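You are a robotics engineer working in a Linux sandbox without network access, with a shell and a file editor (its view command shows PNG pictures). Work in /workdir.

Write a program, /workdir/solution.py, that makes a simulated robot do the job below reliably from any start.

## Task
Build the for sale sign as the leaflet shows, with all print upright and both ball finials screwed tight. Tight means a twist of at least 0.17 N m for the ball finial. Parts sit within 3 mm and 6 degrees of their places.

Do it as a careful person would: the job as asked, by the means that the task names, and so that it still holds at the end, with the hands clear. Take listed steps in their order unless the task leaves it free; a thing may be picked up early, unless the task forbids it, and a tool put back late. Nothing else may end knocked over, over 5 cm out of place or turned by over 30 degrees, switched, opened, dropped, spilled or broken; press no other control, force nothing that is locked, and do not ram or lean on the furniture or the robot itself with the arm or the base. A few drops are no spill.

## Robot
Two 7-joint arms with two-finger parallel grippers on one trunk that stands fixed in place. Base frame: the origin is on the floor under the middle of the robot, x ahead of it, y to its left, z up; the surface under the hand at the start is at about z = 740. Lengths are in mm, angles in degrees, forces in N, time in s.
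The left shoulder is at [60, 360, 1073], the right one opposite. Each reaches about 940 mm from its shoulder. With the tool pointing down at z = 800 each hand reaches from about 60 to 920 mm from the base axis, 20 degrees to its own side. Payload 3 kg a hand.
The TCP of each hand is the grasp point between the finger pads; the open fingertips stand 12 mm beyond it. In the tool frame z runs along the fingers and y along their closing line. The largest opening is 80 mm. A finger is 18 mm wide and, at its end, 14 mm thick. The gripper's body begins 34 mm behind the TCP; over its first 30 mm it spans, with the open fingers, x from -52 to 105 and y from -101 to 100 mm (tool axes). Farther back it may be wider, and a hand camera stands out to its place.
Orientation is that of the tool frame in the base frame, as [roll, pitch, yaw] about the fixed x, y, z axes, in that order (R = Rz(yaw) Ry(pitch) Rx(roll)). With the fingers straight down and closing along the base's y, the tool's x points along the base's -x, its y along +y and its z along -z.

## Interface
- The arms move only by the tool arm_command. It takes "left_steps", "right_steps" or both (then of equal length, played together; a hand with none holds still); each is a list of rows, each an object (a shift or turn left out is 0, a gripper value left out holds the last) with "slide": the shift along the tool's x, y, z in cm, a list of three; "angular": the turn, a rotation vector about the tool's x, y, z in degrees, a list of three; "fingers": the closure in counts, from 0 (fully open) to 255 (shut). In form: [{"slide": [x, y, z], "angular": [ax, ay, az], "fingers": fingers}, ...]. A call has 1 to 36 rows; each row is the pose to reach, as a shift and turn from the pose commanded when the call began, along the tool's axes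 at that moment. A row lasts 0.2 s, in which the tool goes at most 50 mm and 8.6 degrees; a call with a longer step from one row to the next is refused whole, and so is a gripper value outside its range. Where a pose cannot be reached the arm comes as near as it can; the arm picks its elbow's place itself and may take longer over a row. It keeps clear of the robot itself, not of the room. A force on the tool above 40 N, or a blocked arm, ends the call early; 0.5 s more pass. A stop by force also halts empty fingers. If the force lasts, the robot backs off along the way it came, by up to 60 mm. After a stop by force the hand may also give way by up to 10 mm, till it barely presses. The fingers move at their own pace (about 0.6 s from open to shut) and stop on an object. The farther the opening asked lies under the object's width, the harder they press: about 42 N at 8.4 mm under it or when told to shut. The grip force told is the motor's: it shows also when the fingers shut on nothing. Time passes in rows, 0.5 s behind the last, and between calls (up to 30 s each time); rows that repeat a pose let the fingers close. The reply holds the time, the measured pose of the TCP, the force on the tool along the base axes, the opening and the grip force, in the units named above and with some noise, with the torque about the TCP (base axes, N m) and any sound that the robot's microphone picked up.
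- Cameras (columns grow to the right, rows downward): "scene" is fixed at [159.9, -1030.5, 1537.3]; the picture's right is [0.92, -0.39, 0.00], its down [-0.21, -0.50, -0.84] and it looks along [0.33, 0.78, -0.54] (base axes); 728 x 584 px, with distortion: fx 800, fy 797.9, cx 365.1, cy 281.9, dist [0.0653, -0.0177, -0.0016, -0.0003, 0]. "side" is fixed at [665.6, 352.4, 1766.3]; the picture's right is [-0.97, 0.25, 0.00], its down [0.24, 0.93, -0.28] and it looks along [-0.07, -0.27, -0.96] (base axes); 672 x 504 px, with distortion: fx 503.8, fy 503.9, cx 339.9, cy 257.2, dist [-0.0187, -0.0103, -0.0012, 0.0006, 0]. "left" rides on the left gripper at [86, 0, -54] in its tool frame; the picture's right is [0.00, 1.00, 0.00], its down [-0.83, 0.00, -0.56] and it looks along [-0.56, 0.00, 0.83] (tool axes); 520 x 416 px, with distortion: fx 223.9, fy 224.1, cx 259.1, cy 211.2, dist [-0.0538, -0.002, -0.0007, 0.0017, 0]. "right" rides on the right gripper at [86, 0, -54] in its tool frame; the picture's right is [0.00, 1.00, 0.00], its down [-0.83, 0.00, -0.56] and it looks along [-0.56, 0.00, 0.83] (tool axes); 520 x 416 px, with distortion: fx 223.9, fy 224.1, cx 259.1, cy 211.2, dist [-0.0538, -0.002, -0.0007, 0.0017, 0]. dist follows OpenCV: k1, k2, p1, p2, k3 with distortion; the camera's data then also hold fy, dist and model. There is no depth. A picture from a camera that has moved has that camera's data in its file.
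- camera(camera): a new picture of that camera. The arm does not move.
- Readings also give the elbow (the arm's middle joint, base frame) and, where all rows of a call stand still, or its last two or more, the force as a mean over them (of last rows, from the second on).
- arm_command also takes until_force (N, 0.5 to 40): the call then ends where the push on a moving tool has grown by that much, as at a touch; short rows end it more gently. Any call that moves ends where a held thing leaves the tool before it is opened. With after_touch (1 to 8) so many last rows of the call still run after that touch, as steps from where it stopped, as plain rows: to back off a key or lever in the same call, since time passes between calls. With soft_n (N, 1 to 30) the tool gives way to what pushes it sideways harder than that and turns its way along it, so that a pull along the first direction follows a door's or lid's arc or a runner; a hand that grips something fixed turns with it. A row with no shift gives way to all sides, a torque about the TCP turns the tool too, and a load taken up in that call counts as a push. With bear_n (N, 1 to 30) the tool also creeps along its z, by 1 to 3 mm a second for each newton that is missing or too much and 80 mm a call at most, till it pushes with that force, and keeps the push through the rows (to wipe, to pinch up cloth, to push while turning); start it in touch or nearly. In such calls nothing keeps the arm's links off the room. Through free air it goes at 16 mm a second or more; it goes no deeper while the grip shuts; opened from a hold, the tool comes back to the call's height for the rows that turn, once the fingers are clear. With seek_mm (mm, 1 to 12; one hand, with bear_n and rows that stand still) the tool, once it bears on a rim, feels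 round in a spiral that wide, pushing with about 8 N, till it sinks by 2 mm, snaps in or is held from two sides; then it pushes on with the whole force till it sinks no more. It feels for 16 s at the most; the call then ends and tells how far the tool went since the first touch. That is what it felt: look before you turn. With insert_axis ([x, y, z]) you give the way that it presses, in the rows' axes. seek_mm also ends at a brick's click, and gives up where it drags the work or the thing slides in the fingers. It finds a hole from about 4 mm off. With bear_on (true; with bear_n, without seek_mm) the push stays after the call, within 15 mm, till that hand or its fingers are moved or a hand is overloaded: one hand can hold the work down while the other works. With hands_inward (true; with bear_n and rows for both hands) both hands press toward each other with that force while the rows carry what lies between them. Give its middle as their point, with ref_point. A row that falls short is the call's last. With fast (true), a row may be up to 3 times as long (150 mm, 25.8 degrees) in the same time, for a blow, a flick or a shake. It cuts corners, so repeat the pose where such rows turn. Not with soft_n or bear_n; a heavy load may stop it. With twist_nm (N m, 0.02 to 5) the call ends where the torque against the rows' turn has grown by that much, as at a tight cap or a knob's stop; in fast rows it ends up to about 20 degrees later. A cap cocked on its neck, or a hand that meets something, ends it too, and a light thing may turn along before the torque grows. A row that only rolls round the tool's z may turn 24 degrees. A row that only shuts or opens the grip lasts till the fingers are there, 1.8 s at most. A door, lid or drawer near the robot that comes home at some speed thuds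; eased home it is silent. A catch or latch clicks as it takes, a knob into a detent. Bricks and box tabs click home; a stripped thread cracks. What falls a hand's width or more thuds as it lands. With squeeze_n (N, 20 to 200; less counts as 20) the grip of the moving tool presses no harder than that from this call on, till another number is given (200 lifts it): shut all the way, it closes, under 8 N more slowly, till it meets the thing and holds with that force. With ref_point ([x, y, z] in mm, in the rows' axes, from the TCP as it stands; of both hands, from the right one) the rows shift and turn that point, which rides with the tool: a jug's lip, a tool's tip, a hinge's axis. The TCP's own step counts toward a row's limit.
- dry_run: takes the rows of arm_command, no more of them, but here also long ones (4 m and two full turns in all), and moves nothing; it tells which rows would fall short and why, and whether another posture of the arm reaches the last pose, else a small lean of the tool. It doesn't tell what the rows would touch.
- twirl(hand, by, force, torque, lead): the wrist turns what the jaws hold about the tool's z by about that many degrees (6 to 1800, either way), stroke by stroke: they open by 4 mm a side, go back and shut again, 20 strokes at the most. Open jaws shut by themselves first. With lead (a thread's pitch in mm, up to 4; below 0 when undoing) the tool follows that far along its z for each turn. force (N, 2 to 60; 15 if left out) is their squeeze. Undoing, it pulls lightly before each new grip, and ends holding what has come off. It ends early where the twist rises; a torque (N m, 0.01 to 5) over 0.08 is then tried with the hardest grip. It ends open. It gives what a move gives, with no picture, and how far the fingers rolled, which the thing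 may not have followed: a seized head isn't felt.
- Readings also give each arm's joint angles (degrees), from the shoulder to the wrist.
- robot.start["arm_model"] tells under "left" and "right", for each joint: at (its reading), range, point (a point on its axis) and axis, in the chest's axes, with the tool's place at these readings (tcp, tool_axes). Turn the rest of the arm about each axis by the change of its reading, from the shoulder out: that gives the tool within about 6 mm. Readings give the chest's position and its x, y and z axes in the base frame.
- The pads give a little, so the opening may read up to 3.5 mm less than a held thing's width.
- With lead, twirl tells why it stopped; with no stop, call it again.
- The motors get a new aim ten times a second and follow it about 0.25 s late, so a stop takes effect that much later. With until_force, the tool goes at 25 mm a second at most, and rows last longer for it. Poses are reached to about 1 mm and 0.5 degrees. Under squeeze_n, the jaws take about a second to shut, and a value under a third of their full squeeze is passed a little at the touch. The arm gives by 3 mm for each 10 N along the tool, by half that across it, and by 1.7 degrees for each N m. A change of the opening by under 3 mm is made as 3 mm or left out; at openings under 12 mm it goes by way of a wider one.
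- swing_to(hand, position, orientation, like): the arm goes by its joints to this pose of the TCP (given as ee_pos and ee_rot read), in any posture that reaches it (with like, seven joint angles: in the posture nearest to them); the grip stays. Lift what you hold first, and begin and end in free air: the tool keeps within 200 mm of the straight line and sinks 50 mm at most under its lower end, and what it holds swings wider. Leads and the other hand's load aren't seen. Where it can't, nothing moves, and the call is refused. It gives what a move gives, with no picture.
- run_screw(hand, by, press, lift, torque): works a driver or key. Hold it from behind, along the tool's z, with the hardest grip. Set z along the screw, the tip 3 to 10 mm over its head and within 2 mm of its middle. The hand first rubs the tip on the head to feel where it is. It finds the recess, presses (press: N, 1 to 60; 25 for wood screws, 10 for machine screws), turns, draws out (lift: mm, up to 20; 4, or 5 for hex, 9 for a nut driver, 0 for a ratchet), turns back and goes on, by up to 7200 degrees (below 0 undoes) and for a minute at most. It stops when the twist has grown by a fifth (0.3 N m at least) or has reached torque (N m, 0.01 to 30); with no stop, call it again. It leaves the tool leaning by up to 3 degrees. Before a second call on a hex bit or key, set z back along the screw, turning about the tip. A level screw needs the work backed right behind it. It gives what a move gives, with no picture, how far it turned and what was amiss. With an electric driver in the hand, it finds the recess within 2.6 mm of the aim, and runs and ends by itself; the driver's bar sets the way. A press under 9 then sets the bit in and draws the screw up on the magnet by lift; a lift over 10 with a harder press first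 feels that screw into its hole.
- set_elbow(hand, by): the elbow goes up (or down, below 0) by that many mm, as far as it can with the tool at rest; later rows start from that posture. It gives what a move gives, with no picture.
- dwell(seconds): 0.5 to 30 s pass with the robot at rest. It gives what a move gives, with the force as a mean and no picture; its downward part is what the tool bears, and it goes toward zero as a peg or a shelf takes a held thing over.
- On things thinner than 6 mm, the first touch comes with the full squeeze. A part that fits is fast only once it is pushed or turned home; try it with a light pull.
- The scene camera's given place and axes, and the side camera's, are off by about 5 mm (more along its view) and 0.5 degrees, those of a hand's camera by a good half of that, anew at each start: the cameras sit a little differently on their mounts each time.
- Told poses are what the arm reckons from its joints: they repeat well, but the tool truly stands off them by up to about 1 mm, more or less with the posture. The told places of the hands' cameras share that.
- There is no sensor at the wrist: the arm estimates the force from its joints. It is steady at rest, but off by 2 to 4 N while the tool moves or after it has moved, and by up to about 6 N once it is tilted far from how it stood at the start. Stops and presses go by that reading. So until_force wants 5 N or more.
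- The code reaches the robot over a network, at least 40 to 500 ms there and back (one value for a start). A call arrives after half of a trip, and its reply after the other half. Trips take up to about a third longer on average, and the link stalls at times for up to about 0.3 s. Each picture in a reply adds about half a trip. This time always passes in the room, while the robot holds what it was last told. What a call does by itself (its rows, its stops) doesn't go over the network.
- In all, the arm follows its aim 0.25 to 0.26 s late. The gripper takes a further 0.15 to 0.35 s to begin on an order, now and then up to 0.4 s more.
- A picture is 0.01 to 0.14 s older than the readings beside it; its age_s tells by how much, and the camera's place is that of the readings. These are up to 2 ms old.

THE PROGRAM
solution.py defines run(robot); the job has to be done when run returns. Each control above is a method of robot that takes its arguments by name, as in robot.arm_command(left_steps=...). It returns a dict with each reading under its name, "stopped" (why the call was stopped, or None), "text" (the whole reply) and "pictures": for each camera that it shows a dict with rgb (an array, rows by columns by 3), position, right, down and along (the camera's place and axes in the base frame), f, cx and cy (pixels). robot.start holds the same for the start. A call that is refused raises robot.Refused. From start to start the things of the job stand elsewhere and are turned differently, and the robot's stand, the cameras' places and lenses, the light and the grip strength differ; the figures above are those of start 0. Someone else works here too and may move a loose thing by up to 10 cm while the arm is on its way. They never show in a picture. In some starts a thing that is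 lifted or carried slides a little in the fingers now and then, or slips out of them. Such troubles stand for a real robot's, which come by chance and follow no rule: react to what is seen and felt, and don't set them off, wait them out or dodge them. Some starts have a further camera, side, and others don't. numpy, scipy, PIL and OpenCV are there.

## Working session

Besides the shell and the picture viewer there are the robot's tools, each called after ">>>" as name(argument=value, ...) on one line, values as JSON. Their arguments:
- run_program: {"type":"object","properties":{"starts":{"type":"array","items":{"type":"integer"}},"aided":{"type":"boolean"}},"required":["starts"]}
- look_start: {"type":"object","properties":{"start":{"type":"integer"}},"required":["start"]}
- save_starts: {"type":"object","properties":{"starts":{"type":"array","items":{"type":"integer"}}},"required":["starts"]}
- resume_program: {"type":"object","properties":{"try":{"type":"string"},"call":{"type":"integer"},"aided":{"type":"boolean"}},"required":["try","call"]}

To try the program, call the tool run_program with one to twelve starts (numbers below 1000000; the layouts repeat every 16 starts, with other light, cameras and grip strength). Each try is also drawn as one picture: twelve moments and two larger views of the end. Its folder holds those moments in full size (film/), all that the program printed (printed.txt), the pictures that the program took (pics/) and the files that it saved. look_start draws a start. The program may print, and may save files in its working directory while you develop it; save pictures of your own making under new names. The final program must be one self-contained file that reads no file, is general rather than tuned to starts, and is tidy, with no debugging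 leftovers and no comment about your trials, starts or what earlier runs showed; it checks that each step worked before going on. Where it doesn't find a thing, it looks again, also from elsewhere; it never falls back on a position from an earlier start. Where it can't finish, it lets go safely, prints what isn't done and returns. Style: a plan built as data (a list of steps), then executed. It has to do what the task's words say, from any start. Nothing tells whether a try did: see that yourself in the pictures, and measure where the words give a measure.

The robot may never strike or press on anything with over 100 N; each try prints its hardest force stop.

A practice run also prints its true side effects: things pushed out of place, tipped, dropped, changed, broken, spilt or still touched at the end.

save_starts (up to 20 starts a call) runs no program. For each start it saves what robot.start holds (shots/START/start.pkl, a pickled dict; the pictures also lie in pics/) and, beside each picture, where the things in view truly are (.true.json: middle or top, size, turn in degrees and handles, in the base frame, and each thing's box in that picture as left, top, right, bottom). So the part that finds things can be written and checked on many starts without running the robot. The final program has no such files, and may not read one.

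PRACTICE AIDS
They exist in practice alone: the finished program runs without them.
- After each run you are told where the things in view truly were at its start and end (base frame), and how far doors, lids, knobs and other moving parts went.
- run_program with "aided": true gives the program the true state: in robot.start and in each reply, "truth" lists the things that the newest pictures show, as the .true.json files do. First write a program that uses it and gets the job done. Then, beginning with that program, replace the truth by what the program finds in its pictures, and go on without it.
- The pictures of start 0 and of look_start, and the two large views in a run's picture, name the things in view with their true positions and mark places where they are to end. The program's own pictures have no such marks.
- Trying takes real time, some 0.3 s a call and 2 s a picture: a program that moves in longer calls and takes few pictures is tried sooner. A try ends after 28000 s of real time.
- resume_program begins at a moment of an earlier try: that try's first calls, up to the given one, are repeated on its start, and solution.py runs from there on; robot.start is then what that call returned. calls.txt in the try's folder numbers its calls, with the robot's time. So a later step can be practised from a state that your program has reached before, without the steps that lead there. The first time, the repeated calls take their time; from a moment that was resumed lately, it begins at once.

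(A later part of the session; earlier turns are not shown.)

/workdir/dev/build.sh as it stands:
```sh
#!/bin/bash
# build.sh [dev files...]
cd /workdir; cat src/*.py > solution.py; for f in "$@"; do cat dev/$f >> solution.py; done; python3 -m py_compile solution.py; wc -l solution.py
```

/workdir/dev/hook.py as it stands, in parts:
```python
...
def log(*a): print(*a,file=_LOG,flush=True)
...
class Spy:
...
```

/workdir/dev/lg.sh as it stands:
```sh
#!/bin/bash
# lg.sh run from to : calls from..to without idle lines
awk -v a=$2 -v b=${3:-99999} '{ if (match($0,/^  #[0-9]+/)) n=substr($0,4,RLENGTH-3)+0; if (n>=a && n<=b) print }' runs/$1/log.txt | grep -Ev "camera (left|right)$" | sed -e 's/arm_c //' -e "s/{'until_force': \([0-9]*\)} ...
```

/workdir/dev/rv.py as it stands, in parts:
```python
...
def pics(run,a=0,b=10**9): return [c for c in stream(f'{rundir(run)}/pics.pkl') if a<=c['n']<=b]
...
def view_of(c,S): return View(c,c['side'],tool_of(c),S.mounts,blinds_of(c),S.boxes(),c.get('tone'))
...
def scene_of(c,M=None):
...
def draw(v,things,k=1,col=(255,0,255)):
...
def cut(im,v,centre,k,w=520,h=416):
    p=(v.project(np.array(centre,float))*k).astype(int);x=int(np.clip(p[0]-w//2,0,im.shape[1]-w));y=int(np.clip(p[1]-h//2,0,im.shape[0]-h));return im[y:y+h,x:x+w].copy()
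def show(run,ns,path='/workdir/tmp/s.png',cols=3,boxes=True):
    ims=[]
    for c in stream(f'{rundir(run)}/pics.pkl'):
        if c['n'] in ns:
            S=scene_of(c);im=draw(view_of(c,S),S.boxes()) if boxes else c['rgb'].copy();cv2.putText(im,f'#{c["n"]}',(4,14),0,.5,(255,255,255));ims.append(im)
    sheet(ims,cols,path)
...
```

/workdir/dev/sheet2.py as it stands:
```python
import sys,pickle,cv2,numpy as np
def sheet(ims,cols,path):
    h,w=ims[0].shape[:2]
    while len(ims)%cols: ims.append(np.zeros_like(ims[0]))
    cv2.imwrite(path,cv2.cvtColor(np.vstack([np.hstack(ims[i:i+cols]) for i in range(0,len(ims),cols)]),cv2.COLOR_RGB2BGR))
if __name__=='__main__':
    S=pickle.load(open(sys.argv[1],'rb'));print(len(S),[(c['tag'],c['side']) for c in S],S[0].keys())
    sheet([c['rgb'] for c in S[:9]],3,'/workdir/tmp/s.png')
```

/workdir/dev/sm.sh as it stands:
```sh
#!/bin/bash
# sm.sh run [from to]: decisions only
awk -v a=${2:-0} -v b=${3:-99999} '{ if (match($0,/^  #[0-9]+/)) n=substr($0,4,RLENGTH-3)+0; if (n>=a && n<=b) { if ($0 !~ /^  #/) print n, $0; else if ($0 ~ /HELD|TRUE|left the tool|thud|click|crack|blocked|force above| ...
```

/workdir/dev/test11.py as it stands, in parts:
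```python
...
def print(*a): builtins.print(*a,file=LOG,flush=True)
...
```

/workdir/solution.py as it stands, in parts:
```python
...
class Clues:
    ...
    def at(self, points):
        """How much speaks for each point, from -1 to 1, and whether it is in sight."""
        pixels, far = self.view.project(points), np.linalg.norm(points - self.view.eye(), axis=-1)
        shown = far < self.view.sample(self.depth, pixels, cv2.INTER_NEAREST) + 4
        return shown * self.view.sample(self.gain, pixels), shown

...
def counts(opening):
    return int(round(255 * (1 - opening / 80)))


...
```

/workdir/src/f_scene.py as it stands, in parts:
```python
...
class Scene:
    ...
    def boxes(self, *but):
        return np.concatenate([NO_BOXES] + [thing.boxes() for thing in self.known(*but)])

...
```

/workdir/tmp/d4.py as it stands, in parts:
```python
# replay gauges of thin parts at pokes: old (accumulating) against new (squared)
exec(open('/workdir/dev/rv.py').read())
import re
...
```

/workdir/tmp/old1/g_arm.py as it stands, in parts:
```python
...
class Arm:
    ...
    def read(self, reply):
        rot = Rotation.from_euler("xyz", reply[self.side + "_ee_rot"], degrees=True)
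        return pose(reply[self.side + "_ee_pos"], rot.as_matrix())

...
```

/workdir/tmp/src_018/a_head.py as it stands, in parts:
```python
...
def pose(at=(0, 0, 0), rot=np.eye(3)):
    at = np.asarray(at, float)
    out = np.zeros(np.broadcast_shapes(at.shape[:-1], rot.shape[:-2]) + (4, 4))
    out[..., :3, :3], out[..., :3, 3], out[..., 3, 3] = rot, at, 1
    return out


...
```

```bash
cd /workdir && dev/sm.sh 048_start114 195 240 | grep -E "anchor" | head -16;  dev/sm.sh 048_start114 335 360 | grep -E "anchor" | head -12; grep SURVEY runs/048_start114/log.txt
```

```text
205 anchor left [0.5 -2.5 -0.9] s 0.83 0.94 0.85
205 anchor right [-0.9 1.3 -1.3] s 0.72 0.98 0.82
205 anchor left [-0. -0. -0.9] s 0.83 0.93 0.85
208 anchor left [-0.1 -0.4 -0.7] s 0.81 0.95 0.86
208 anchor right [-0.8 1.9 -1.4] s 0.73 0.98 0.84
208 anchor left [-0. -0. -0.7] s 0.8 0.95 0.85
214 anchor left [0.2 0.1 -0.6] s 0.79 0.89 0.81
214 anchor right [-1. 1.8 -1.3] s 0.71 0.98 0.79
214 anchor left [0. 0. -0.6] s 0.79 0.91 0.81
221 anchor left [0. 0.1 -0.6] s 0.78 0.9 0.8
221 anchor right [-1. 1.6 -1.3] s 0.73 0.98 0.81
221 anchor left [-0. 0. -0.6] s 0.78 0.9 0.8
228 anchor left [0.1 -0.1 -0.9] s 0.8 0.92 0.82
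228 anchor right [-1.1 1.8 -1.2] s 0.73 0.97 0.81
228 anchor left [0. -0. -0.9] s 0.8 0.91 0.81
235 anchor left [0.7 -0.2 -1. ] s 0.78 0.89 0.78
343 anchor left [-0. 0.2 -0.6] s 0.81 0.96 0.85
343 anchor right [-1.2 0.5 -1.5] s 0.68 0.91 0.74
343 anchor left [0. -0. -0.6] s 0.82 0.96 0.85
346 anchor left [0.1 0.2 -0.4] s 0.87 0.97 0.9
346 anchor right [-1.3 0.3 -1.2] s 0.68 0.9 0.74
346 anchor left [0. 0. -0.4] s 0.87 0.97 0.91
352 anchor left [-0.1 0. -0.7] s 0.87 0.99 0.92
352 anchor right [-1.4 0.2 -1.2] s 0.69 0.91 0.74
352 anchor left [-0. 0. -0.7] s 0.87 0.98 0.92
358 anchor left [0.1 -0. -0.4] s 0.83 0.96 0.88
358 anchor right [-1.7 0.5 -1.4] s 0.67 0.95 0.74
358 anchor left [0. -0. -0.4] s 0.83 0.96 0.88
SURVEY missing [] {'left': (array([ 88.4,   4.1, -55.8]), [-26.85, -26.39, 87.16]), 'right': (array([ 81.7,   0.4, -53.6]), [-27.14, -26.82, 86.91])}
```

```bash
cd /workdir && cat > tmp/d2.py <<'E'
exec(open('/workdir/dev/rv.py').read())
ims=[];ns=list(map(int,sys.argv[2:]))
for c in pics(sys.argv[1],min(ns),max(ns)):
    if c['n'] in ns:
        S=scene_of(c);v=view_of(c,S);im=draw(v,S.held.boxes(),3);foot=S.held.pose[:3,3]+(0,0,20)
        ims.append(cut(im,v,foot,3));print(c['n'],c['side'])
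sheet(ims,3,'/workdir/tmp/s.png')
E
python3 tmp/d2.py 048_start106 684 690 697 740 747 748; dev/lg.sh 048_start106 676 716 | grep -v anchor | cut -c1-130
```

```text
684 right
690 right
697 right
740 right
747 right
748 left
 #676 1897s swing l n0 [558, 36, 1100.2] F [2, -1, -0.5] o 6.1 g26 
 #677 1899s l n3 [558, 36, 1015.9] F [-0, -0, -0.8] o 6.1 g26 
 #678 1908s l n6 [558, 36, 814.2] F [0, 0, 0.7] o 6.1 g25 u10 
 lookout 12.1 [-187.5 -155.2 -63.3]
 #679 1912s swing r n0 [489, -110, 1099.9] F [-1, 3, -1.7] o 79.9 
 #680 1914s r n9 [489, -110, 881.0] F [-1, 2, -1.4] o 79.9 
 gauge [-1.2 0.1 -0. ] [-0.1 -0. -0.3] s 0.93 0.86 0.57
 #683 1918s l n1 [559, 37, 806.8] F [0, 0, -0.4] o 6.1 g26 u14 
 gauge [0.1 0.1 0.4] [ 0. -1.2 -0.1] s 0.92 0.93 0.64
 #686 1922s l n5 [560, 36, 802.9] F [0, -1, -1.0] o 6.1 g26 u8 
 #687 1924s l n6 [559, 36, 802.4] F [0, -0, -1.8] o 6.1 g26 u8 
 #688 1926s l n6 [560, 36, 802.4] F [0, -1, 0.6] o 6.1 g26 u8 
 #689 1928s l n7 [560, 36, 798.9] F [-0, -1, -0.4] o 6.1 g26 u5 @6: TOUCH
 gauge [-0.5 -0. 1.3] [ 0.2 -2.9 -0.1] s 0.84 0.95 0.54
 poke [0. 0.] 0.0 foot [-2.9 0.2 -2.1] -1.0
 #692 1932s l n4 [560, 36, 805.7] F [-0, -0, 0.5] o 6.1 g26 u12 
 #693 1933s l n5 [560, 37, 803.5] F [-1, -0, -0.4] o 6.1 g25 u8 
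 #694 1935s l n6 [560, 37, 803.4] F [0, -0, -1.6] o 6.1 g26 u8 
 #695 1937s l n6 [559, 36, 803.8] F [0, 0, -0.7] o 6.1 g26 u8 
 #696 1940s l n7 [559, 36, 797.2] F [0, 0, 0.5] o 6.1 g26 u5 @7: TOUCH
 gauge [-2.4 -0.1 0.9] [ 0. 1.4 -0.2] s 0.78 1.0 0.64
 poke [0. 0.] 0.0 foot [-2.8 0.9 -4.3] -3.8
 #699 1944s l n6 [559, 35, 796.9] F [-1, -1, 0.4] o 6.1 g26 u6 @3: TOUCH
 sink left 7.5 height 0.0
 #700 1945s l n3 [560, 39, 799.2] F [0, 0, 2.3] o 6.1 g26 u10 
 #701 1946s l n7 [560, 40, 799.2] F [0, 0, 0.4] o 6.1 g26 u6 @3: TOUCH
 sink left 9.8 height 0.0
 #702 1948s l n2 [559, 40, 801.1] F [0, 0, -0.6] o 6.1 g27 u10 
 #703 1949s l n8 [559, 39, 799.1] F [0, 0, -0.1] o 6.1 g26 u6 @4: TOUCH
 sink left 9.7 height 0.0
 #704 1950s l n2 [561, 39, 800.3] F [-0, 0, -1.1] o 6.1 g26 u10 
 #705 1952s l n7 [560, 39, 799.9] F [0, -0, -1.3] o 6.1 g26 u6 @3: TOUCH
 sink left 10.5 height 0.0
 #706 1953s l n2 [560, 40, 801.6] F [0, -1, -0.3] o 6.1 g26 u10 
 #707 1954s l n1 [560, 40, 799.3] F [-0, 0, 3.5] o 6.1 g26 u7 
 #708 1955s l n7 [560, 40, 799.1] F [-0, -0, -0.1] o 6.1 g26 u6 @3: TOUCH
 sink left 9.7 height 0.0
 #709 1957s l n3 [560, 38, 802.9] F [1, -2, -0.3] o 6.1 g26 u10 
 #710 1958s l n1 [559, 38, 799.0] F [1, 0, -1.4] o 6.1 g27 u7 @1: TOUCH
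 sink left 9.6 height 0.0
 #711 1959s l n2 [560, 39, 800.5] F [1, -0, 0.1] o 6.1 g26 u10 
 #712 1960s l n8 [560, 39, 799.9] F [0, -0, -0.7] o 6.1 g26 u6 @4: TOUCH
 sink left 10.5 height 0.0
 #713 1962s l n3 [560, 39, 800.9] F [1, 0, -1.5] o 6.1 g26 u10 
 #714 1963s l n8 [560, 39, 799.2] F [1, 0, -0.1] o 6.1 g26 u6 @4: TOUCH
 sink left 9.8 height 0.0
 #715 1964s l n2 [559, 40, 800.3] F [0, 0, -1.1] o 6.1 g26 u10 
TROUBLE the green tile does not go in
 #716 1966s r n6 [489, -109, 1100.6] F [-2, 3, -3.8] o 79.9 
```

View /workdir/tmp/s.png

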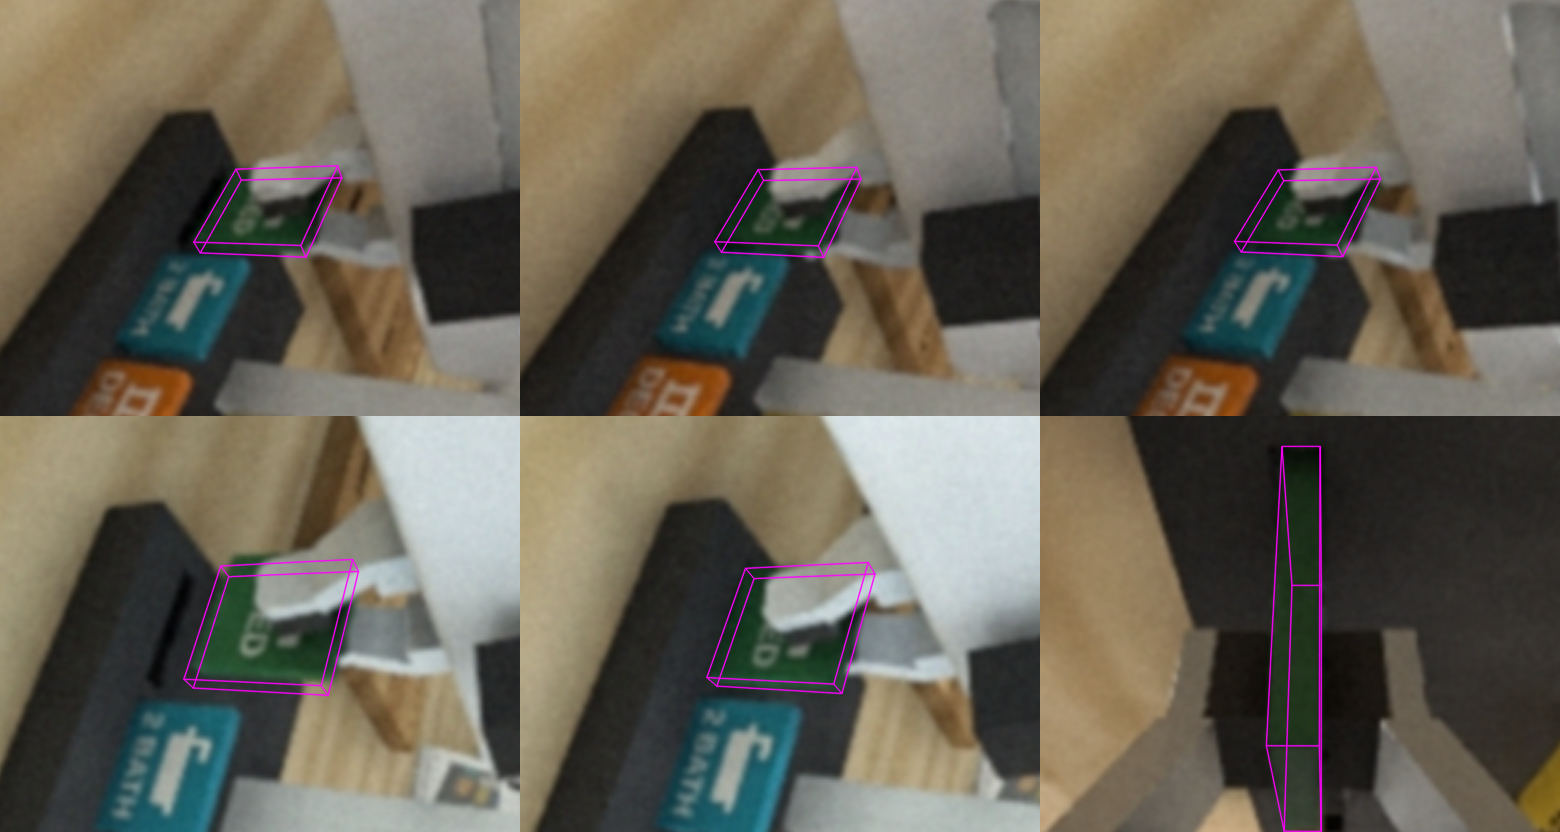

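```bash
cd /workdir && cat tmp/p1_a.txt tmp/p1_b.txt > tmp/p1_old.txt; (python3 dev/p1.py 0 1 2 3 4 5 6 7 > tmp/p1_a.txt 2>&1 &) ; timeout 570 python3 dev/p1.py 8 9 10 11 12 13 14 15 > tmp/p1_b.txt 2>&1; wc -l tmp/p1_?.txt
```

```text
   6 tmp/p1_a.txt
   6 tmp/p1_b.txt
  12 total
```

```bash
cd /workdir && python3 dev/p1.py 14 15 >> tmp/p1_b.txt 2>&1; sleep 20; cat tmp/p1_a.txt tmp/p1_b.txt | sed -E 's/\[[0-9]+s\]//g; s/t[0-9]+\// /g; s/ [0-9]+ MB//; s/seat//g; s/\|post [^|]*//g' | cut -c1-420
```

```text
0 site |holde r3 table0/8 |strip l47 hand12/1 9 5 |panel l0 0 6 |rail r1 0 4 |finia r7 2 8 scrl0 |finia r39 hand4/6 3 10 scrr0 |plate l0 0 7 |orang l3 0 11 |teal  l6 2 7 |green l1 0 14 |holde r5 2 6 |pack r7 3 5 |pen r0 0 9 77
1 site |holde r0 table0/7 |HAUL [-90. -60.] 0 True |finia r11 table0/12 |strip l47 hand12/1 9 5 |panel l1 0 4 |rail r1 0 7 |finia l7 2 8 scrr0 |finia l13 6 6 scrl0 |plate l1 0 5 |orang l3 0 10 |teal  l6 2 7 |green l0 0 12 |holde r5 2 7 |pack r8 2 7 |pen r0 0 10 110
2 site |strip l47 hand12/1 9 5 |panel l0 0 6 |rail l1 0 4 |finia r8 2 8 scrr0 |finia l36 hand4/6 3 8 scrl0 |plate l0 0 6 |orang l3 0 10 |teal  l6 2 7 |green l1 0 10 |holde r5 2 6 |pack l42 table0/6 |pack r7 3 6 |pen r0 0 7 80
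3 site |strip l47 hand12/1 9 4 |panel l0 0 4 |rail r3 0 4 |finia r7 3 12 scrr0 |finia r8 3 10 scrr0 |plate l0 0 7 |orang l3 0 10 |teal  l37 hand4/3 2 5 |green r1 0 8 |holde r5 2 5 |pack r7 3 5 |pen r0 0 7 78
4 site |HAUL [0. 0.] 15 True |strip l47 hand12/1 9 6 |panel l0 0 3 |rail r1 0 4 |finia r7 3 8 scrl0 |finia r7 2 8 scrl0 |plate l0 0 5 |orang l3 0 8 |teal  l6 2 11 |green l0 0 9 |holde r18 6 4 |pack r9 5 4 |pen r0 0 8 81
5 site |HAUL [-90.   0.] 15 True |strip l47 hand12/1 9 5 |panel l0 0 5 |rail l1 0 4 |finia r7 2 8 scrl0 |finia r7 3 7 scrr0 |plate l0 0 5 |orang r3 0 15 |teal  r10 3 14 |green r6 4 11 |holde l11 6 5 |pack r32 table0/10 |pack l7 3 7 |pen r1 0 5 92
6 site |HAUL [-60.   0.] 0 True |strip l47 hand12/1 9 4 |panel l0 0 5 |rail r1 0 4 |finia r36 hand4/5 3 10 scrl0 |finia l36 hand4/6 3 7 scrr0 |plate l0 0 6 |orang l5 3 11 |teal  l12 7 11 |green r0 0 17 |holde l6 2 6 |pack r32 table0/9 |pack l7 2 5 |pen r32 hand4/2 3 6 169
8 site |strip l47 hand12/1 9 3 |panel l0 0 6 |rail l1 0 4 |finia r9 3 6 scrr0 |finia r11 4 7 scrl0 |plate l0 0 7 |orang l3 0 11 |teal  l5 2 7 |green l0 0 14 |holde l5 2 8 |pack r15 2 4 |pen r0 0 9 60
9 site |strip l47 hand12/1 9 5 |panel l0 0 5 |rail l1 0 4 |finia r7 2 9 scrr0 |finia r19 3 8 scrr0 |plate r0 0 8 |orang l3 0 10 |teal  l6 2 8 |green r0 0 11 |holde r6 2 6 |pack r7 3 6 |pen r0 0 9 52
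10 site |rail r1 table0/3 |HAUL [-120.   30.] 0 True |FETCH finial |finia r6 table0/11 |strip l49 hand12/3 7 10 |panel l15 1 3 |rail r1 0 5 |finia l7 3 8 scrr0 |finia r37 hand4/6 3 8 scrl0 |plate l0 0 7 |orang l3 0 11 |teal  l6 2 9 |green l1 0 10 |holde r8 3 6 |pack r15 3 6 |pen r0 0 10 119
11 site |pack r0 table0/9 |strip l47 hand12/1 9 5 |panel r0 0 5 |rail r2 0 6 |finia r7 3 7 scrr0 |finia l13 3 7 scrr0 |plate r0 0 6 |orang l3 0 11 |teal  l6 3 7 |green r0 0 10 |holde r5 2 6 |pack r7 3 5 |pen r0 0 8 60
12 site |HAUL [-30. -60.] 30 True |strip l47 hand12/1 9 3 |panel l0 0 4 |rail l1 0 4 |finia r7 2 9 scrl0 |finia l8 2 8 scrr0 |plate l0 0 6 |orang r3 0 9 |teal  l6 2 9 |green l1 0 11 |holde r31 table0/5 |holde l5 2 14 |pack r8 4 4 |pen r0 0 6 97
13 site |HAUL [  0. -60.] 0 True |strip l47 hand12/1 9 6 |panel r0 0 6 |rail r1 0 7 |finia r7 2 8 scrl0 |finia l34 hand3/6 0 11 scrr0 |plate r0 0 9 |orang r8 4 10 |teal  r59 hand31/6 hand6/5 3 16 |green r1 1 11 |holde l31 table0/7 |holde l6 2 9 |pack l8 3 9 |pen r1 0 6 126
14 site |finia r11 table1/13 |strip l47 hand12/1 9 5 |panel l1 1 4 |rail r1 0 7 |finia l7 2 7 scrr0 |finia r36 hand2/6 0 10 scrr0 |plate r1 0 6 |orang l3 0 12 |teal  l5 2 7 |green l1 0 11 |holde r6 2 6 |pack r7 3 4 |pen r0 0 10 72
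15 site |strip l47 hand12/1 9 5 |panel l15 1 4 |rail r1 0 7 |finia r7 3 8 scrr0 |finia r13 4 6 scrl0 |plate l1 0 6 |orang l3 0 10 |teal  l6 2 7 |green l0 0 10 |holde r5 2 7 |pack r7 2 6 |pen r0 0 9 49
```

```bash
cd /workdir && for f in runs/0[0-4]*/log.txt; do awk -v f=$(echo $f | cut -d/ -f2) '/^TAKE/{t=$2;k=0} /^  #/{k++} /INJECT/{inj=NR} /left the tool/{ if (NR-inj>4 || !inj) print f, t, k, substr($0,1,75)}' $f; done | sed 's/arm_c//; s/F \[.*//' | tail -40
```

```text
014_start48  59   #59 135s  r n9 [742.0, -88.6, 922.5] 
014_start50  200   #200 438s  r n9 [571.3, -438.1, 964.3] 
014_start51  53   #53 121s  r n6 [788.7, -374.6, 1003.8] 
014_start56  278   #278 637s  l n8 [781.2, 393.4, 1100.2] 
014_start57  200   #200 397s swing l n0 [537.6, -144.8, 1105.3] 
016_start0 holder 13   #67 165s  r n9 [756.2, -83.7, 900.8] 
016_start3 post 14   #68 158s swing r n0 [582.6, -47.8, 1110.8] 
016_start3 finial 30   #477 969s swing r n0 [357.3, -581.5, 1102.1] 
017_start64 panel 11   #291 614s  l n5 [778.4, 334.7, 867.1] 
017_start64 rail 12   #381 796s  r n9 [509.1, 94.1, 920.5] 
017_start67 holder 30   #601 1626s swing r n0 [330.3, -600.5, 1100.6] 
018_start73 rail 13   #231 474s  l n9 [405.1, -171.4, 994.9] 
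018_start74 rail 52   #126 328s  l n36 [665.2, -30.0, 900.1] 
018_start74 rail 53   #126 328s  r n36 [670.9, -209.2, 903.3] 
018_start74 rail 85   #155 399s  l n36 [627.6, -32.5, 900.2] 
018_start74 rail 86   #155 399s  r n36 [620.7, -212.4, 895.7] 
018_start74 holder 15   #800 2374s  r n6 [490.6, -419.8, 896.4] 
026_start80 orange 32   #567 1760s  l n6 [596.4, 24.0, 813.0] 
026_start81 holder 16   #69 159s  r n5 [401.0, 30.0, 864.9] 
026_start84 orange 12   #496 1594s  l n6 [646.7, 280.5, 872.0] 
026_start90 finial 15   #188 442s  r n4 [404.7, 5.2, 1004.1] 
026_start90 post 30   #259 603s  r n4 [603.6, -209.4, 939.6] 
026_start90 strip 11   #354 817s  l n5 [805.0, 278.2, 808.3] 
026_start90 orange 12   #729 1889s  l n6 [681.6, 211.6, 861.6] 
026_start90 pen 14   #1088 2691s swing r n0 [734.4, -326.6, 1125.3] 
046_start0  30   #39 219s  l n1 [465.8, 300.9, 752.8] 
047_start103 plate 12   #542 1620s  l n6 [696.0, 228.9, 987.3] 
047_start104 panel 13   #267 582s  l n4 [780.1, 391.0, 1094.1] 
048_start108 post 25   #154 345s  r n1 [729.7, -31.4, 1093.4] 
048_start109 rail 12   #269 611s  r n1 [559.5, -116.5, 781.4] 
```

```bash
cd /workdir && cat > dev/inject.py <<'E'

# ================= dev: practise the recovery by letting parts fall
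_getattr=Spy.__getattr__
def _dropper(s,name):
    call=_getattr(s,name)
    if name not in('arm_command','swing_to'): return call
    def dropping(**kw):
        b=s.__dict__.get('builder');d=s.__dict__.setdefault('drops',{});rng=s.__dict__.setdefault('rng',np.random.default_rng(int(s.start['pictures']['scene']['rgb'].sum())))
        side=kw.get('hand') or next(k[:-6] for k in kw if k.endswith('_steps'))
        if b and b.held and b.hold.side==side and b.arms[side].width and 'fingers' not in kw.get(side+'_steps',[{}])[0]:
            k=id(b.held)
            if k not in d: d[k]=int(rng.choice([2,2,2,3,3,4,5])) if rng.random()<DROP.get(b.held.name,0.35) else -1
            d[k]-=1
            if d[k]==0:
                cmd=_getattr(s,'arm_command');op={'fingers':counts(min(b.hold.width+4,80))};log('INJECT',b.held.name)
                if name=='arm_command':
                    st=kw[side+'_steps'];i=int(rng.integers(0,len(st)));kw[side+'_steps']=st[:i]+[{**r,**op} for r in st[i:i+4]];call(**kw)
                else:
                    rot=b.arms[side].aim[:3,:3];way=(np.array(kw['position'])-b.arms[side].at[:3,3])*(1,1,0)*rng.random();n=max(int(np.linalg.norm(way)/40)+1,1);w=rng.normal(size=3);w=w/np.linalg.norm(w)*7
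                    cmd(**{side+'_steps':[{'slide':(rot.T@way*(i+1)/n/10).tolist(),'angular':(w*max(i-n+4,0)*(n>2)).tolist(),**(op if i>=n-3 else {})} for i in range(n)]})
                cmd(**{side+'_steps':[op]*3});r=cmd(**{side+'_steps':[{'fingers':255}]})
                return {**r,'stopped':'x','text':r['text'].replace("on the row's line",'')}
        return call(**kw)
    return dropping
Spy.__getattr__=_dropper
DROP={'panel':0.15}
E
tail -n1 tmp/p1_a.txt | cut -c1-300; dev/build.sh hook.py inject.py && cp solution.py tmp/sol_049.py
```

```text
7 site[15s] |post r1 seat0t0/5 |post r1 seat0t0/5 |FETCH finial |finia r9 table2/10 |strip l47 hand12/1 seat9t7/5 |panel l0 seat0t7/4 |rail r1 seat0t0/7 |finia l7 seat2t45/8 scrr0 |finia r7 seat2t45/8 scrl0 |plate l0 seat0t7/5 |orang l4 seat0t0/10 |teal  l6 seat2t45/7 |green l0 seat0t15/11 |holde r7
2840 solution.py
```

>>> run_program(starts=[128,129,131,133,136,137,143], aided=true)

```text
start 128: the program ran to its end; ended at 3321 s after 1282 calls; force stops 0; side effects: sg finial0 was dropped, not set down; sg post0 was dropped, not set down; sg post1 was dropped, not set down; sg holder was dropped, not set down; picture: runs/049_start128/film.png
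truly, at the start (base frame, mm): sign base middle [638.0, -2.0, 827.0], turned -90.0 degrees; phone strip middle [718.0, 334.0, 762.0], turned -91.0 degrees; for sale panel middle [778.0, 333.0, 792.0], turned -91.0 degrees; open house plate middle [658.0, 335.0, 765.0], turned -91.0 degrees; green feature tile middle [597.0, 276.0, 769.0], turned -91.0 degrees; teal feature tile middle [599.0, 396.0, 769.0], turned -91.0 degrees; orange feature tile middle [598.0, 336.0, 769.0], turned -91.0 degrees; grooved post middle [776.0, -229.0, 816.0], turned -94.0 degrees; grooved post middle [768.0, -349.0, 816.0], turned -94.0 degrees; top rail middle [509.0, 93.0, 747.0], turned -81.0 degrees; card holder middle [777.0, -78.0, 757.0], turned 16.0 degrees; business card pack middle [642.0, -411.0, 765.0], turned -8.0 degrees; desk pen middle [772.0, -289.0, 806.0], turned -94.0 degrees; ball finial middle [499.0, -234.0, 752.0], turned 45.0 degrees; ball finial middle [765.0, -173.0, 752.0], turned 178.0 degrees; post holder middle [772.0, -289.0, 754.0], turned -94.0 degrees
truly, at the end (base frame, mm): sign base middle [638.0, -2.0, 827.0], turned -90.0 degrees; phone strip middle [678.0, -2.0, 780.0], turned -90.0 degrees; for sale panel middle [677.0, -2.0, 842.0], turned -90.0 degrees; open house plate middle [678.0, -2.0, 913.0], turned -90.0 degrees; green feature tile middle [597.0, 126.0, 775.0], turned -90.0 degrees; teal feature tile middle [597.0, 75.0, 775.0], turned -89.0 degrees; orange feature tile middle [598.0, 25.0, 775.0], turned -89.0 degrees; grooved post middle [677.0, 86.0, 822.0], turned -90.0 degrees; grooved post middle [678.0, -90.0, 822.0], turned -89.0 degrees; top rail middle [677.0, -2.0, 896.0], turned -90.0 degrees; card holder middle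 [598.0, -60.0, 773.0], turned -90.0 degrees; business card pack middle [598.0, -61.0, 786.0], turned -90.0 degrees; desk pen middle [599.0, -141.0, 804.0], turned -74.0 degrees; ball finial middle [678.0, -90.0, 922.0], turned 4.0 degrees; ball finial middle [677.0, 86.0, 922.0], turned -49.0 degrees; fan blade middle [530.0, -538.0, 766.0], turned 90.0 degrees

start 129: the program ran to its end; ended at 3516 s after 1444 calls; force stops 0; side effects: none; picture: runs/049_start129/film.png
truly, at the start (base frame, mm): sign base middle [735.0, -85.0, 827.0], turned -91.0 degrees; phone strip middle [812.0, 299.0, 762.0], turned -66.0 degrees; for sale panel middle [867.0, 324.0, 792.0], turned -66.0 degrees; open house plate middle [758.0, 274.0, 765.0], turned -66.0 degrees; green feature tile middle [728.0, 195.0, 769.0], turned -66.0 degrees; teal feature tile middle [678.0, 304.0, 769.0], turned -66.0 degrees; orange feature tile middle [703.0, 249.0, 769.0], turned -66.0 degrees; grooved post middle [811.0, -301.0, 816.0], turned -95.0 degrees; grooved post middle [799.0, -421.0, 816.0], turned -95.0 degrees; top rail middle [533.0, 149.0, 747.0], turned 89.0 degrees; card holder middle [618.0, -179.0, 757.0], turned -111.0 degrees; business card pack middle [448.0, -336.0, 765.0], turned 69.0 degrees; desk pen middle [805.0, -361.0, 806.0], turned -95.0 degrees; ball finial middle [835.0, -119.0, 752.0], turned 100.0 degrees; ball finial middle [496.0, -255.0, 752.0], turned -146.0 degrees; slotted panel holder middle [785.0, 286.0, 750.0], turned -66.0 degrees
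truly, at the end (base frame, mm): sign base middle [643.0, -143.0, 827.0], turned -91.0 degrees; phone strip middle [683.0, -144.0, 780.0], turned -91.0 degrees; for sale panel middle [683.0, -144.0, 842.0], turned -91.0 degrees; open house plate middle [683.0, -144.0, 913.0], turned -90.0 degrees; green feature tile middle [604.0, -14.0, 775.0], turned -91.0 degrees; teal feature tile middle [604.0, -64.0, 775.0], turned -90.0 degrees; orange feature tile middle [603.0, -114.0, 775.0], turned -91.0 degrees; grooved post middle [682.0, -231.0, 822.0], turned 89.0 degrees; grooved post middle [684.0, -55.0, 822.0], turned -91.0 degrees; top rail middle [683.0, -144.0, 896.0], turned 90.0 degrees; card holder middle [602.0, -200.0, 773.0], turned 89.0 degrees; business card pack middle [602.0, -200.0, 786.0], turned -91.0 degrees; desk pen middle [602.0, -280.0, 804.0], turned -13.0 degrees; ball finial middle [682.0, -231.0, 922.0], turned 176.0 degrees; ball finial middle [684.0, -55.0, 922.0], turned 63.0 degrees; fan blade middle [630.0, -588.0, 766.0], turned 90.0 degrees

start 131: the program ran to its end; ended at 2976 s after 1060 calls; force stops 0; side effects: sg cards was dropped, not set down; sg post0 was dropped, not set down; sg finial1 was dropped, not set down; picture: runs/049_start131/film.png
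truly, at the start (base frame, mm): sign base middle [513.0, -30.0, 827.0], turned 118.0 degrees; phone strip middle [717.0, 278.0, 762.0], turned -104.0 degrees; for sale panel middle [775.0, 263.0, 792.0], turned -104.0 degrees; open house plate middle [659.0, 293.0, 765.0], turned -104.0 degrees; green feature tile middle [586.0, 250.0, 769.0], turned -104.0 degrees; teal feature tile middle [616.0, 366.0, 769.0], turned -104.0 degrees; orange feature tile middle [601.0, 308.0, 769.0], turned -104.0 degrees; grooved post middle [834.0, -263.0, 816.0], turned -113.0 degrees; grooved post middle [788.0, -374.0, 816.0], turned -113.0 degrees; top rail middle [775.0, -52.0, 747.0], turned 89.0 degrees; card holder middle [541.0, -323.0, 757.0], turned 68.0 degrees; business card pack middle [696.0, -12.0, 765.0], turned 108.0 degrees; desk pen middle [811.0, -318.0, 806.0], turned -113.0 degrees; ball finial middle [609.0, -375.0, 752.0], turned 114.0 degrees; ball finial middle [706.0, -257.0, 752.0], turned -55.0 degrees; slotted panel holder middle [688.0, 286.0, 750.0], turned -104.0 degrees
truly, at the end (base frame, mm): sign base middle [511.0, -31.0, 827.0], turned 118.0 degrees; phone strip middle [476.0, -50.0, 780.0], turned -62.0 degrees; for sale panel middle [476.0, -50.0, 842.0], turned -62.0 degrees; open house plate middle [475.0, -51.0, 913.0], turned 118.0 degrees; green feature tile middle [607.0, -125.0, 775.0], turned -62.0 degrees; teal feature tile middle [582.0, -81.0, 775.0], turned -62.0 degrees; orange feature tile middle [559.0, -37.0, 775.0], turned 118.0 degrees; grooved post middle [517.0, -128.0, 822.0], turned -61.0 degrees; grooved post middle [434.0, 27.0, 822.0], turned -62.0 degrees; top rail middle [475.0, -50.0, 896.0], turned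 -62.0 degrees; card holder middle [519.0, 39.0, 773.0], turned -62.0 degrees; business card pack middle [518.0, 38.0, 786.0], turned -62.0 degrees; desk pen middle [480.0, 109.0, 804.0], turned 76.0 degrees; ball finial middle [434.0, 27.0, 922.0], turned 29.0 degrees; ball finial middle [517.0, -128.0, 922.0], turned 11.0 degrees; fan blade middle [530.0, -538.0, 766.0], turned 90.0 degrees

start 133: the program ran to its end; ended at 5799 s after 2598 calls; force stops 0; side effects: sg holder was dropped, not set down; sg rail was dropped, not set down; sg post0 was dropped, not set down; picture: runs/049_start133/film.png
truly, at the start (base frame, mm): sign base middle [800.0, -96.0, 827.0], turned 68.0 degrees; phone strip middle [770.0, 214.0, 762.0], turned -80.0 degrees; for sale panel middle [829.0, 225.0, 792.0], turned -80.0 degrees; open house plate middle [711.0, 203.0, 765.0], turned -80.0 degrees; green feature tile middle [663.0, 133.0, 769.0], turned -80.0 degrees; teal feature tile middle [642.0, 251.0, 769.0], turned -80.0 degrees; orange feature tile middle [652.0, 192.0, 769.0], turned -80.0 degrees; grooved post middle [881.0, -328.0, 816.0], turned -83.0 degrees; grooved post middle [896.0, -448.0, 816.0], turned -83.0 degrees; top rail middle [520.0, -91.0, 747.0], turned 27.0 degrees; card holder middle [506.0, -288.0, 757.0], turned -117.0 degrees; business card pack middle [636.0, -378.0, 765.0], turned 159.0 degrees; desk pen middle [889.0, -388.0, 806.0], turned -83.0 degrees; ball finial middle [756.0, -322.0, 752.0], turned -91.0 degrees; ball finial middle [656.0, -454.0, 752.0], turned -109.0 degrees; slotted panel holder middle [741.0, 208.0, 750.0], turned -80.0 degrees
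truly, at the end (base frame, mm): sign base middle [710.0, -94.0, 827.0], turned 82.0 degrees; phone strip middle [671.0, -89.0, 780.0], turned -98.0 degrees; for sale panel middle [671.0, -89.0, 842.0], turned -98.0 degrees; open house plate middle [670.0, -89.0, 913.0], turned -98.0 degrees; green feature tile middle [731.0, -227.0, 775.0], turned -98.0 degrees; teal feature tile middle [738.0, -178.0, 775.0], turned -98.0 degrees; orange feature tile middle [746.0, -128.0, 775.0], turned 82.0 degrees; grooved post middle [683.0, -2.0, 822.0], turned -98.0 degrees; grooved post middle [658.0, -176.0, 822.0], turned 81.0 degrees; top rail middle [670.0, -89.0, 896.0], turned -98.0 degrees; card holder middle [758.0, -43.0, 773.0], turned -98.0 degrees; business card pack middle [492.0, 299.0, 765.0], turned 45.0 degrees; desk pen middle [889.0, -388.0, 806.0], turned -83.0 degrees; ball finial middle [658.0, -176.0, 922.0], turned -52.0 degrees; ball finial middle [683.0, -2.0, 922.0], turned -70.0 degrees; fan blade middle [630.0, -638.0, 766.0], turned 90.0 degrees
Stopped: the pack does not go in. Not done: fit pack, fit pen.

start 136: the program ran to its end; ended at 1703 s after 613 calls; force stops 0; side effects: none; picture: runs/049_start136/film.png
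truly, at the start (base frame, mm): sign base middle [716.0, 52.0, 827.0], turned -106.0 degrees; phone strip middle [721.0, 388.0, 762.0], turned -87.0 degrees; for sale panel middle [781.0, 391.0, 792.0], turned -87.0 degrees; open house plate middle [661.0, 385.0, 765.0], turned -87.0 degrees; green feature tile middle [603.0, 323.0, 769.0], turned -87.0 degrees; teal feature tile middle [598.0, 442.0, 769.0], turned -87.0 degrees; orange feature tile middle [601.0, 382.0, 769.0], turned -87.0 degrees; grooved post middle [813.0, -201.0, 816.0], turned -88.0 degrees; grooved post middle [817.0, -321.0, 816.0], turned -88.0 degrees; top rail middle [558.0, 0.0, 747.0], turned -85.0 degrees; card holder middle [603.0, -271.0, 757.0], turned 145.0 degrees; business card pack middle [913.0, -308.0, 765.0], turned 66.0 degrees; desk pen middle [815.0, -261.0, 806.0], turned -88.0 degrees; ball finial middle [615.0, -170.0, 752.0], turned 64.0 degrees; ball finial middle [692.0, -306.0, 752.0], turned 14.0 degrees; fan blade middle [580.0, -488.0, 766.0], turned 90.0 degrees
truly, at the end (base frame, mm): 
Stopped: no arm has a way to bring the post. Not done: fit post, fit strip, fit panel, fit rail, fit finial, screw finial, fit finial, screw finial, fit plate, fit orange tile, fit teal tile, fit green tile, fit holder, fit pack, fit pen.

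start 137: the program ran to its end; ended at 970 s after 404 calls; force stops 0; side effects: none; picture: runs/049_start137/film.png
truly, at the start (base frame, mm): sign base middle [616.0, -87.0, 827.0], turned -91.0 degrees; phone strip middle [613.0, 190.0, 762.0], turned -93.0 degrees; for sale panel middle [673.0, 187.0, 792.0], turned -93.0 degrees; open house plate middle [553.0, 194.0, 765.0], turned -93.0 degrees; green feature tile middle [490.0, 138.0, 769.0], turned -93.0 degrees; teal feature tile middle [497.0, 258.0, 769.0], turned -93.0 degrees; orange feature tile middle [494.0, 198.0, 769.0], turned -93.0 degrees; grooved post middle [804.0, -367.0, 816.0], turned -97.0 degrees; grooved post middle [789.0, -486.0, 816.0], turned -97.0 degrees; top rail middle [405.0, -172.0, 747.0], turned 79.0 degrees; card holder middle [673.0, -443.0, 757.0], turned -143.0 degrees; business card pack middle [726.0, -150.0, 765.0], turned 90.0 degrees; desk pen middle [796.0, -426.0, 806.0], turned -97.0 degrees; ball finial middle [503.0, -435.0, 752.0], turned 7.0 degrees; ball finial middle [788.0, -296.0, 752.0], turned 176.0 degrees; slotted panel holder middle [583.0, 192.0, 750.0], turned -93.0 degrees
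truly, at the end (base frame, mm): sign base middle [616.0, -87.0, 827.0], turned -91.0 degrees; phone strip middle [657.0, -87.0, 780.0], turned 89.0 degrees; for sale panel middle [668.0, 188.0, 792.0], turned -93.0 degrees; open house plate middle [553.0, 194.0, 765.0], turned -93.0 degrees; green feature tile middle [489.0, 138.0, 769.0], turned -93.0 degrees; teal feature tile middle [497.0, 258.0, 769.0], turned -93.0 degrees; orange feature tile middle [493.0, 198.0, 769.0], turned -94.0 degrees; grooved post middle [659.0, 1.0, 822.0], turned -91.0 degrees; grooved post middle [655.0, -176.0, 822.0], turned 88.0 degrees; top rail middle [405.0, -172.0, 747.0], turned 79.0 degrees; card holder middle [673.0, -443.0, 757.0], turned -143.0 degrees; business card pack middle [726.0, -150.0, 765.0], turned 90.0 degrees; desk pen middle [797.0, -427.0, 806.0], turned -97.0 degrees; ball finial middle [503.0, -435.0, 752.0], turned 7.0 degrees; ball finial middle [788.0, -296.0, 752.0], turned 176.0 degrees; fan blade middle [530.0, -638.0, 766.0], turned 90.0 degrees
Stopped: not found: panel. Not done: fit panel, fit rail, fit finial, screw finial, fit finial, screw finial, fit plate, fit orange tile, fit teal tile, fit green tile, fit holder, fit pack, fit pen.

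start 143: the program ran to its end; ended at 2120 s after 795 calls; force stops 0; side effects: none; picture: runs/049_start143/film.png
truly, at the start (base frame, mm): sign base middle [696.0, -101.0, 827.0], turned -87.0 degrees; phone strip middle [802.0, 181.0, 762.0], turned -92.0 degrees; for sale panel middle [862.0, 179.0, 792.0], turned -92.0 degrees; open house plate middle [742.0, 183.0, 765.0], turned -92.0 degrees; green feature tile middle [680.0, 125.0, 769.0], turned -92.0 degrees; teal feature tile middle [684.0, 245.0, 769.0], turned -92.0 degrees; orange feature tile middle [682.0, 185.0, 769.0], turned -92.0 degrees; grooved post middle [811.0, -318.0, 816.0], turned -92.0 degrees; grooved post middle [807.0, -438.0, 816.0], turned -92.0 degrees; top rail middle [528.0, 31.0, 747.0], turned 89.0 degrees; card holder middle [693.0, -466.0, 757.0], turned 107.0 degrees; business card pack middle [487.0, -278.0, 765.0], turned 10.0 degrees; desk pen middle [809.0, -378.0, 806.0], turned -92.0 degrees; ball finial middle [612.0, -425.0, 752.0], turned -5.0 degrees; ball finial middle [580.0, -112.0, 752.0], turned -40.0 degrees; post holder middle [809.0, -378.0, 754.0], turned -92.0 degrees
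truly, at the end (base frame, mm): sign base middle [696.0, -101.0, 827.0], turned -87.0 degrees; phone strip middle [736.0, -100.0, 780.0], turned -87.0 degrees; for sale panel middle [792.0, 174.0, 762.0], turned -92.0 degrees; open house plate middle [741.0, 183.0, 765.0], turned -92.0 degrees; green feature tile middle [680.0, 125.0, 769.0], turned -92.0 degrees; teal feature tile middle [684.0, 245.0, 769.0], turned -92.0 degrees; orange feature tile middle [682.0, 185.0, 769.0], turned -92.0 degrees; grooved post middle [732.0, -11.0, 822.0], turned -87.0 degrees; grooved post middle [740.0, -187.0, 822.0], turned 92.0 degrees; top rail middle [528.0, 31.0, 747.0], turned 89.0 degrees; card holder middle [693.0, -466.0, 757.0], turned 107.0 degrees; business card pack middle [487.0, -278.0, 765.0], turned 10.0 degrees; desk pen middle [809.0, -378.0, 806.0], turned -92.0 degrees; ball finial middle [612.0, -425.0, 752.0], turned -5.0 degrees; ball finial middle [526.0, -171.0, 752.0], turned -115.0 degrees; fan blade middle [580.0, -638.0, 766.0], turned 90.0 degrees
Stopped: no arm has a way to bring the panel. Not done: fit panel, fit rail, fit finial, screw finial, fit finial, screw finial, fit plate, fit orange tile, fit teal tile, fit green tile, fit holder, fit pack, fit pen.
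```

```bash
cd /workdir; for s in 128 129 131 133 136 137 143; do echo == $s; grep -hE "TROUBLE|HITCH|INJECT|DRAG|PULL|TIP" runs/049_start$s/log.txt | cut -c1-60 | sed 's/TROUBLE the part has slipped out of the/slip/; s/TROUBLE the/T/; s/HITCH the/H/' | uniq -c | awk '{$1=$1};1' | sed 's/^1 //' | tr '\n' ';'; echo; done
```

```text
== 128
INJECT holder;slip right hand;INJECT post;slip right hand;INJECT post;slip right hand;INJECT finial;2 slip right hand;T finial is not where it was;slip left hand;INJECT orange tile;slip left hand;H teal tile has slid between the fingers;INJECT pen;slip right hand;
== 129
INJECT rail;slip right hand;INJECT finial;slip left hand;3 T finial does not go in;INJECT pen;slip right hand;
== 131
INJECT post;slip right hand;INJECT finial;slip right hand;INJECT pack;slip right hand;INJECT pen;T right hand is stopped on its way;TROUBLE again the pen is caught;T pen does not sit in its seat;
== 133
INJECT post;slip right hand;INJECT strip;slip right hand;INJECT rail;2 slip left hand;DRAG rail left 0 [ 544.5 -121.7 752.2] [-20. 34.6 -5.2];slip left hand;T orange tile does not go in;INJECT green tile;slip right hand;T holder is not where it was;INJECT holder;slip left hand;5 T pack does not go in;slip left hand;3 T pack does not go in;
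== 136
INJECT post;slip right hand;INJECT post;slip right hand;DRAG post right 4 [ 916.6 -378.9 752. ] [-17.3 10. 0. ];DRAG post right 4 [ 917.3 -378.8 752. ] [-17.3 10. 0. ];9 TROUBLE no arm has a way to bring the post;
== 137
INJECT post;slip right hand;INJECT strip;slip right hand;INJECT panel;slip left hand;
== 143
INJECT post;slip right hand;INJECT strip;slip right hand;INJECT panel;slip left hand;8 TROUBLE no arm has a way to bring the panel;
```

```bash
cd /workdir && X='anchor|follow|AWK' W=230 dev/sm.sh 049_start137 230 404 | tail -32
```

```text
243 traces strip [(([401.3, -2.7, 750.5]), 0.87), (([401. , -2.6, 750.6]), 0.85), (([504.7, -22.8, 1161. ]), 0.0)]
254 identify strip 0.98 [((0.91), (0.77)), ((0.91), (0.77)), ((0.65), (0.44)), ((0.65), (0.44))]
254 print [-18, 15, 15, -18, -18]
254 TAKE strip left 42 w 32.0 [40. -10.6 16. ] z [-0.4 0.9 0. ] tilt 18
261 sighted [0. -0.2] 0.0 s 0.9 0.92 bar 0.65
267 MOVE ('hand', 35, 47, (([-60., 0., 31.]), ([-0.4, 0. , -0.9]), (4.0)))
268 lookout 3.2 [55.9 193. 94.3]
 #271 camera right HELD strip tool[1.4 0.1 1. ] dz -1.6 dtilt 2 dyaw -0.1
 #272 camera left HELD strip tool[-0.4 -0.8 1.5] dz -1.6 dtilt 2 dyaw -0.1
272 gauge [-0.6 0.2 1.3] [1.1 -0.4 0.8] s 0.87 1.0 0.97
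281 MOVE ('seat', 5, 23, None)
285 lookout 7.6 [-201.4 -176.2 -149. ]
 #289 camera left HELD strip tool[1. 0.9 1.3] dz -0.6 dtilt -0 dyaw 0.1
 #290 camera right HELD strip tool[1.2 -0.8 1.1] dz -0.6 dtilt -0 dyaw 0.1
290 gauge [0.6 -0.2 -0.4] [-0.2 -0.1 0.1] s 0.77 0.91 0.85
 #292 camera left HELD strip tool[1. 0.2 2. ] dz -1.5 dtilt -0 dyaw 0.1
 #293 camera right HELD strip tool[0.9 -0.3 2. ] dz -1.5 dtilt -0 dyaw 0.1
293 gauge [0.5 0.2 0.3] [0.3 -0.2 -0.2] s 0.74 0.8 0.72
 #298 camera left HELD strip tool[1. -1.1 0.3] dz -1.4 dtilt 0 dyaw -0.1
 #299 camera right HELD strip tool[-0.9 -0.3 1.1] dz -1.4 dtilt 0 dyaw -0.1
299 gauge [-0.2 -0.1 0.3] [-0.3 0.4 0.1] s 0.78 0.84 0.8
299 poke [0. 0.] 0.0 foot [0.2 0.4 -6.4] -5.1
301 sink left -0.3 height 30.0
307 seated strip [0. 0.1 0.5] 0.1 s 0.86 1.0 near 0.93 0.93
309 TAKE panel left 0 w 4.0 [0. 0. 82.] z [0. 0. -1.] tilt 0
315 sighted [0. -0.2] -0.0 s 0.58 0.83 bar 0.69
320 INJECT panel
 #321 743s l n4 [673.8, 186.3, 1099.6] F [-0.7, -1.1, 1.4] o 8.0 {'f': 8} heard: thud
323 TROUBLE the part has slipped out of the left hand
351 traces panel [(([671.1, 252.7, 1145.9]), 0.0), (([673.3, 185.9, 786.6]), -0.05), (([669.5, 183.4, 787. ]), -0.11)]
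375 traces panel [(([720.5, 195.5, 1145.8]), 0.0), (([661.3, 186.2, 787.6]), -0.02), (([658.2, 185.2, 787.6]), -0.03)]
403 traces panel [(([659.4, 186.7, 787. ]), 0.03), (([661.1, 188.4, 787.3]), 0.0), (([683.4, 263.8, 1128.2]), -0.0)]
```

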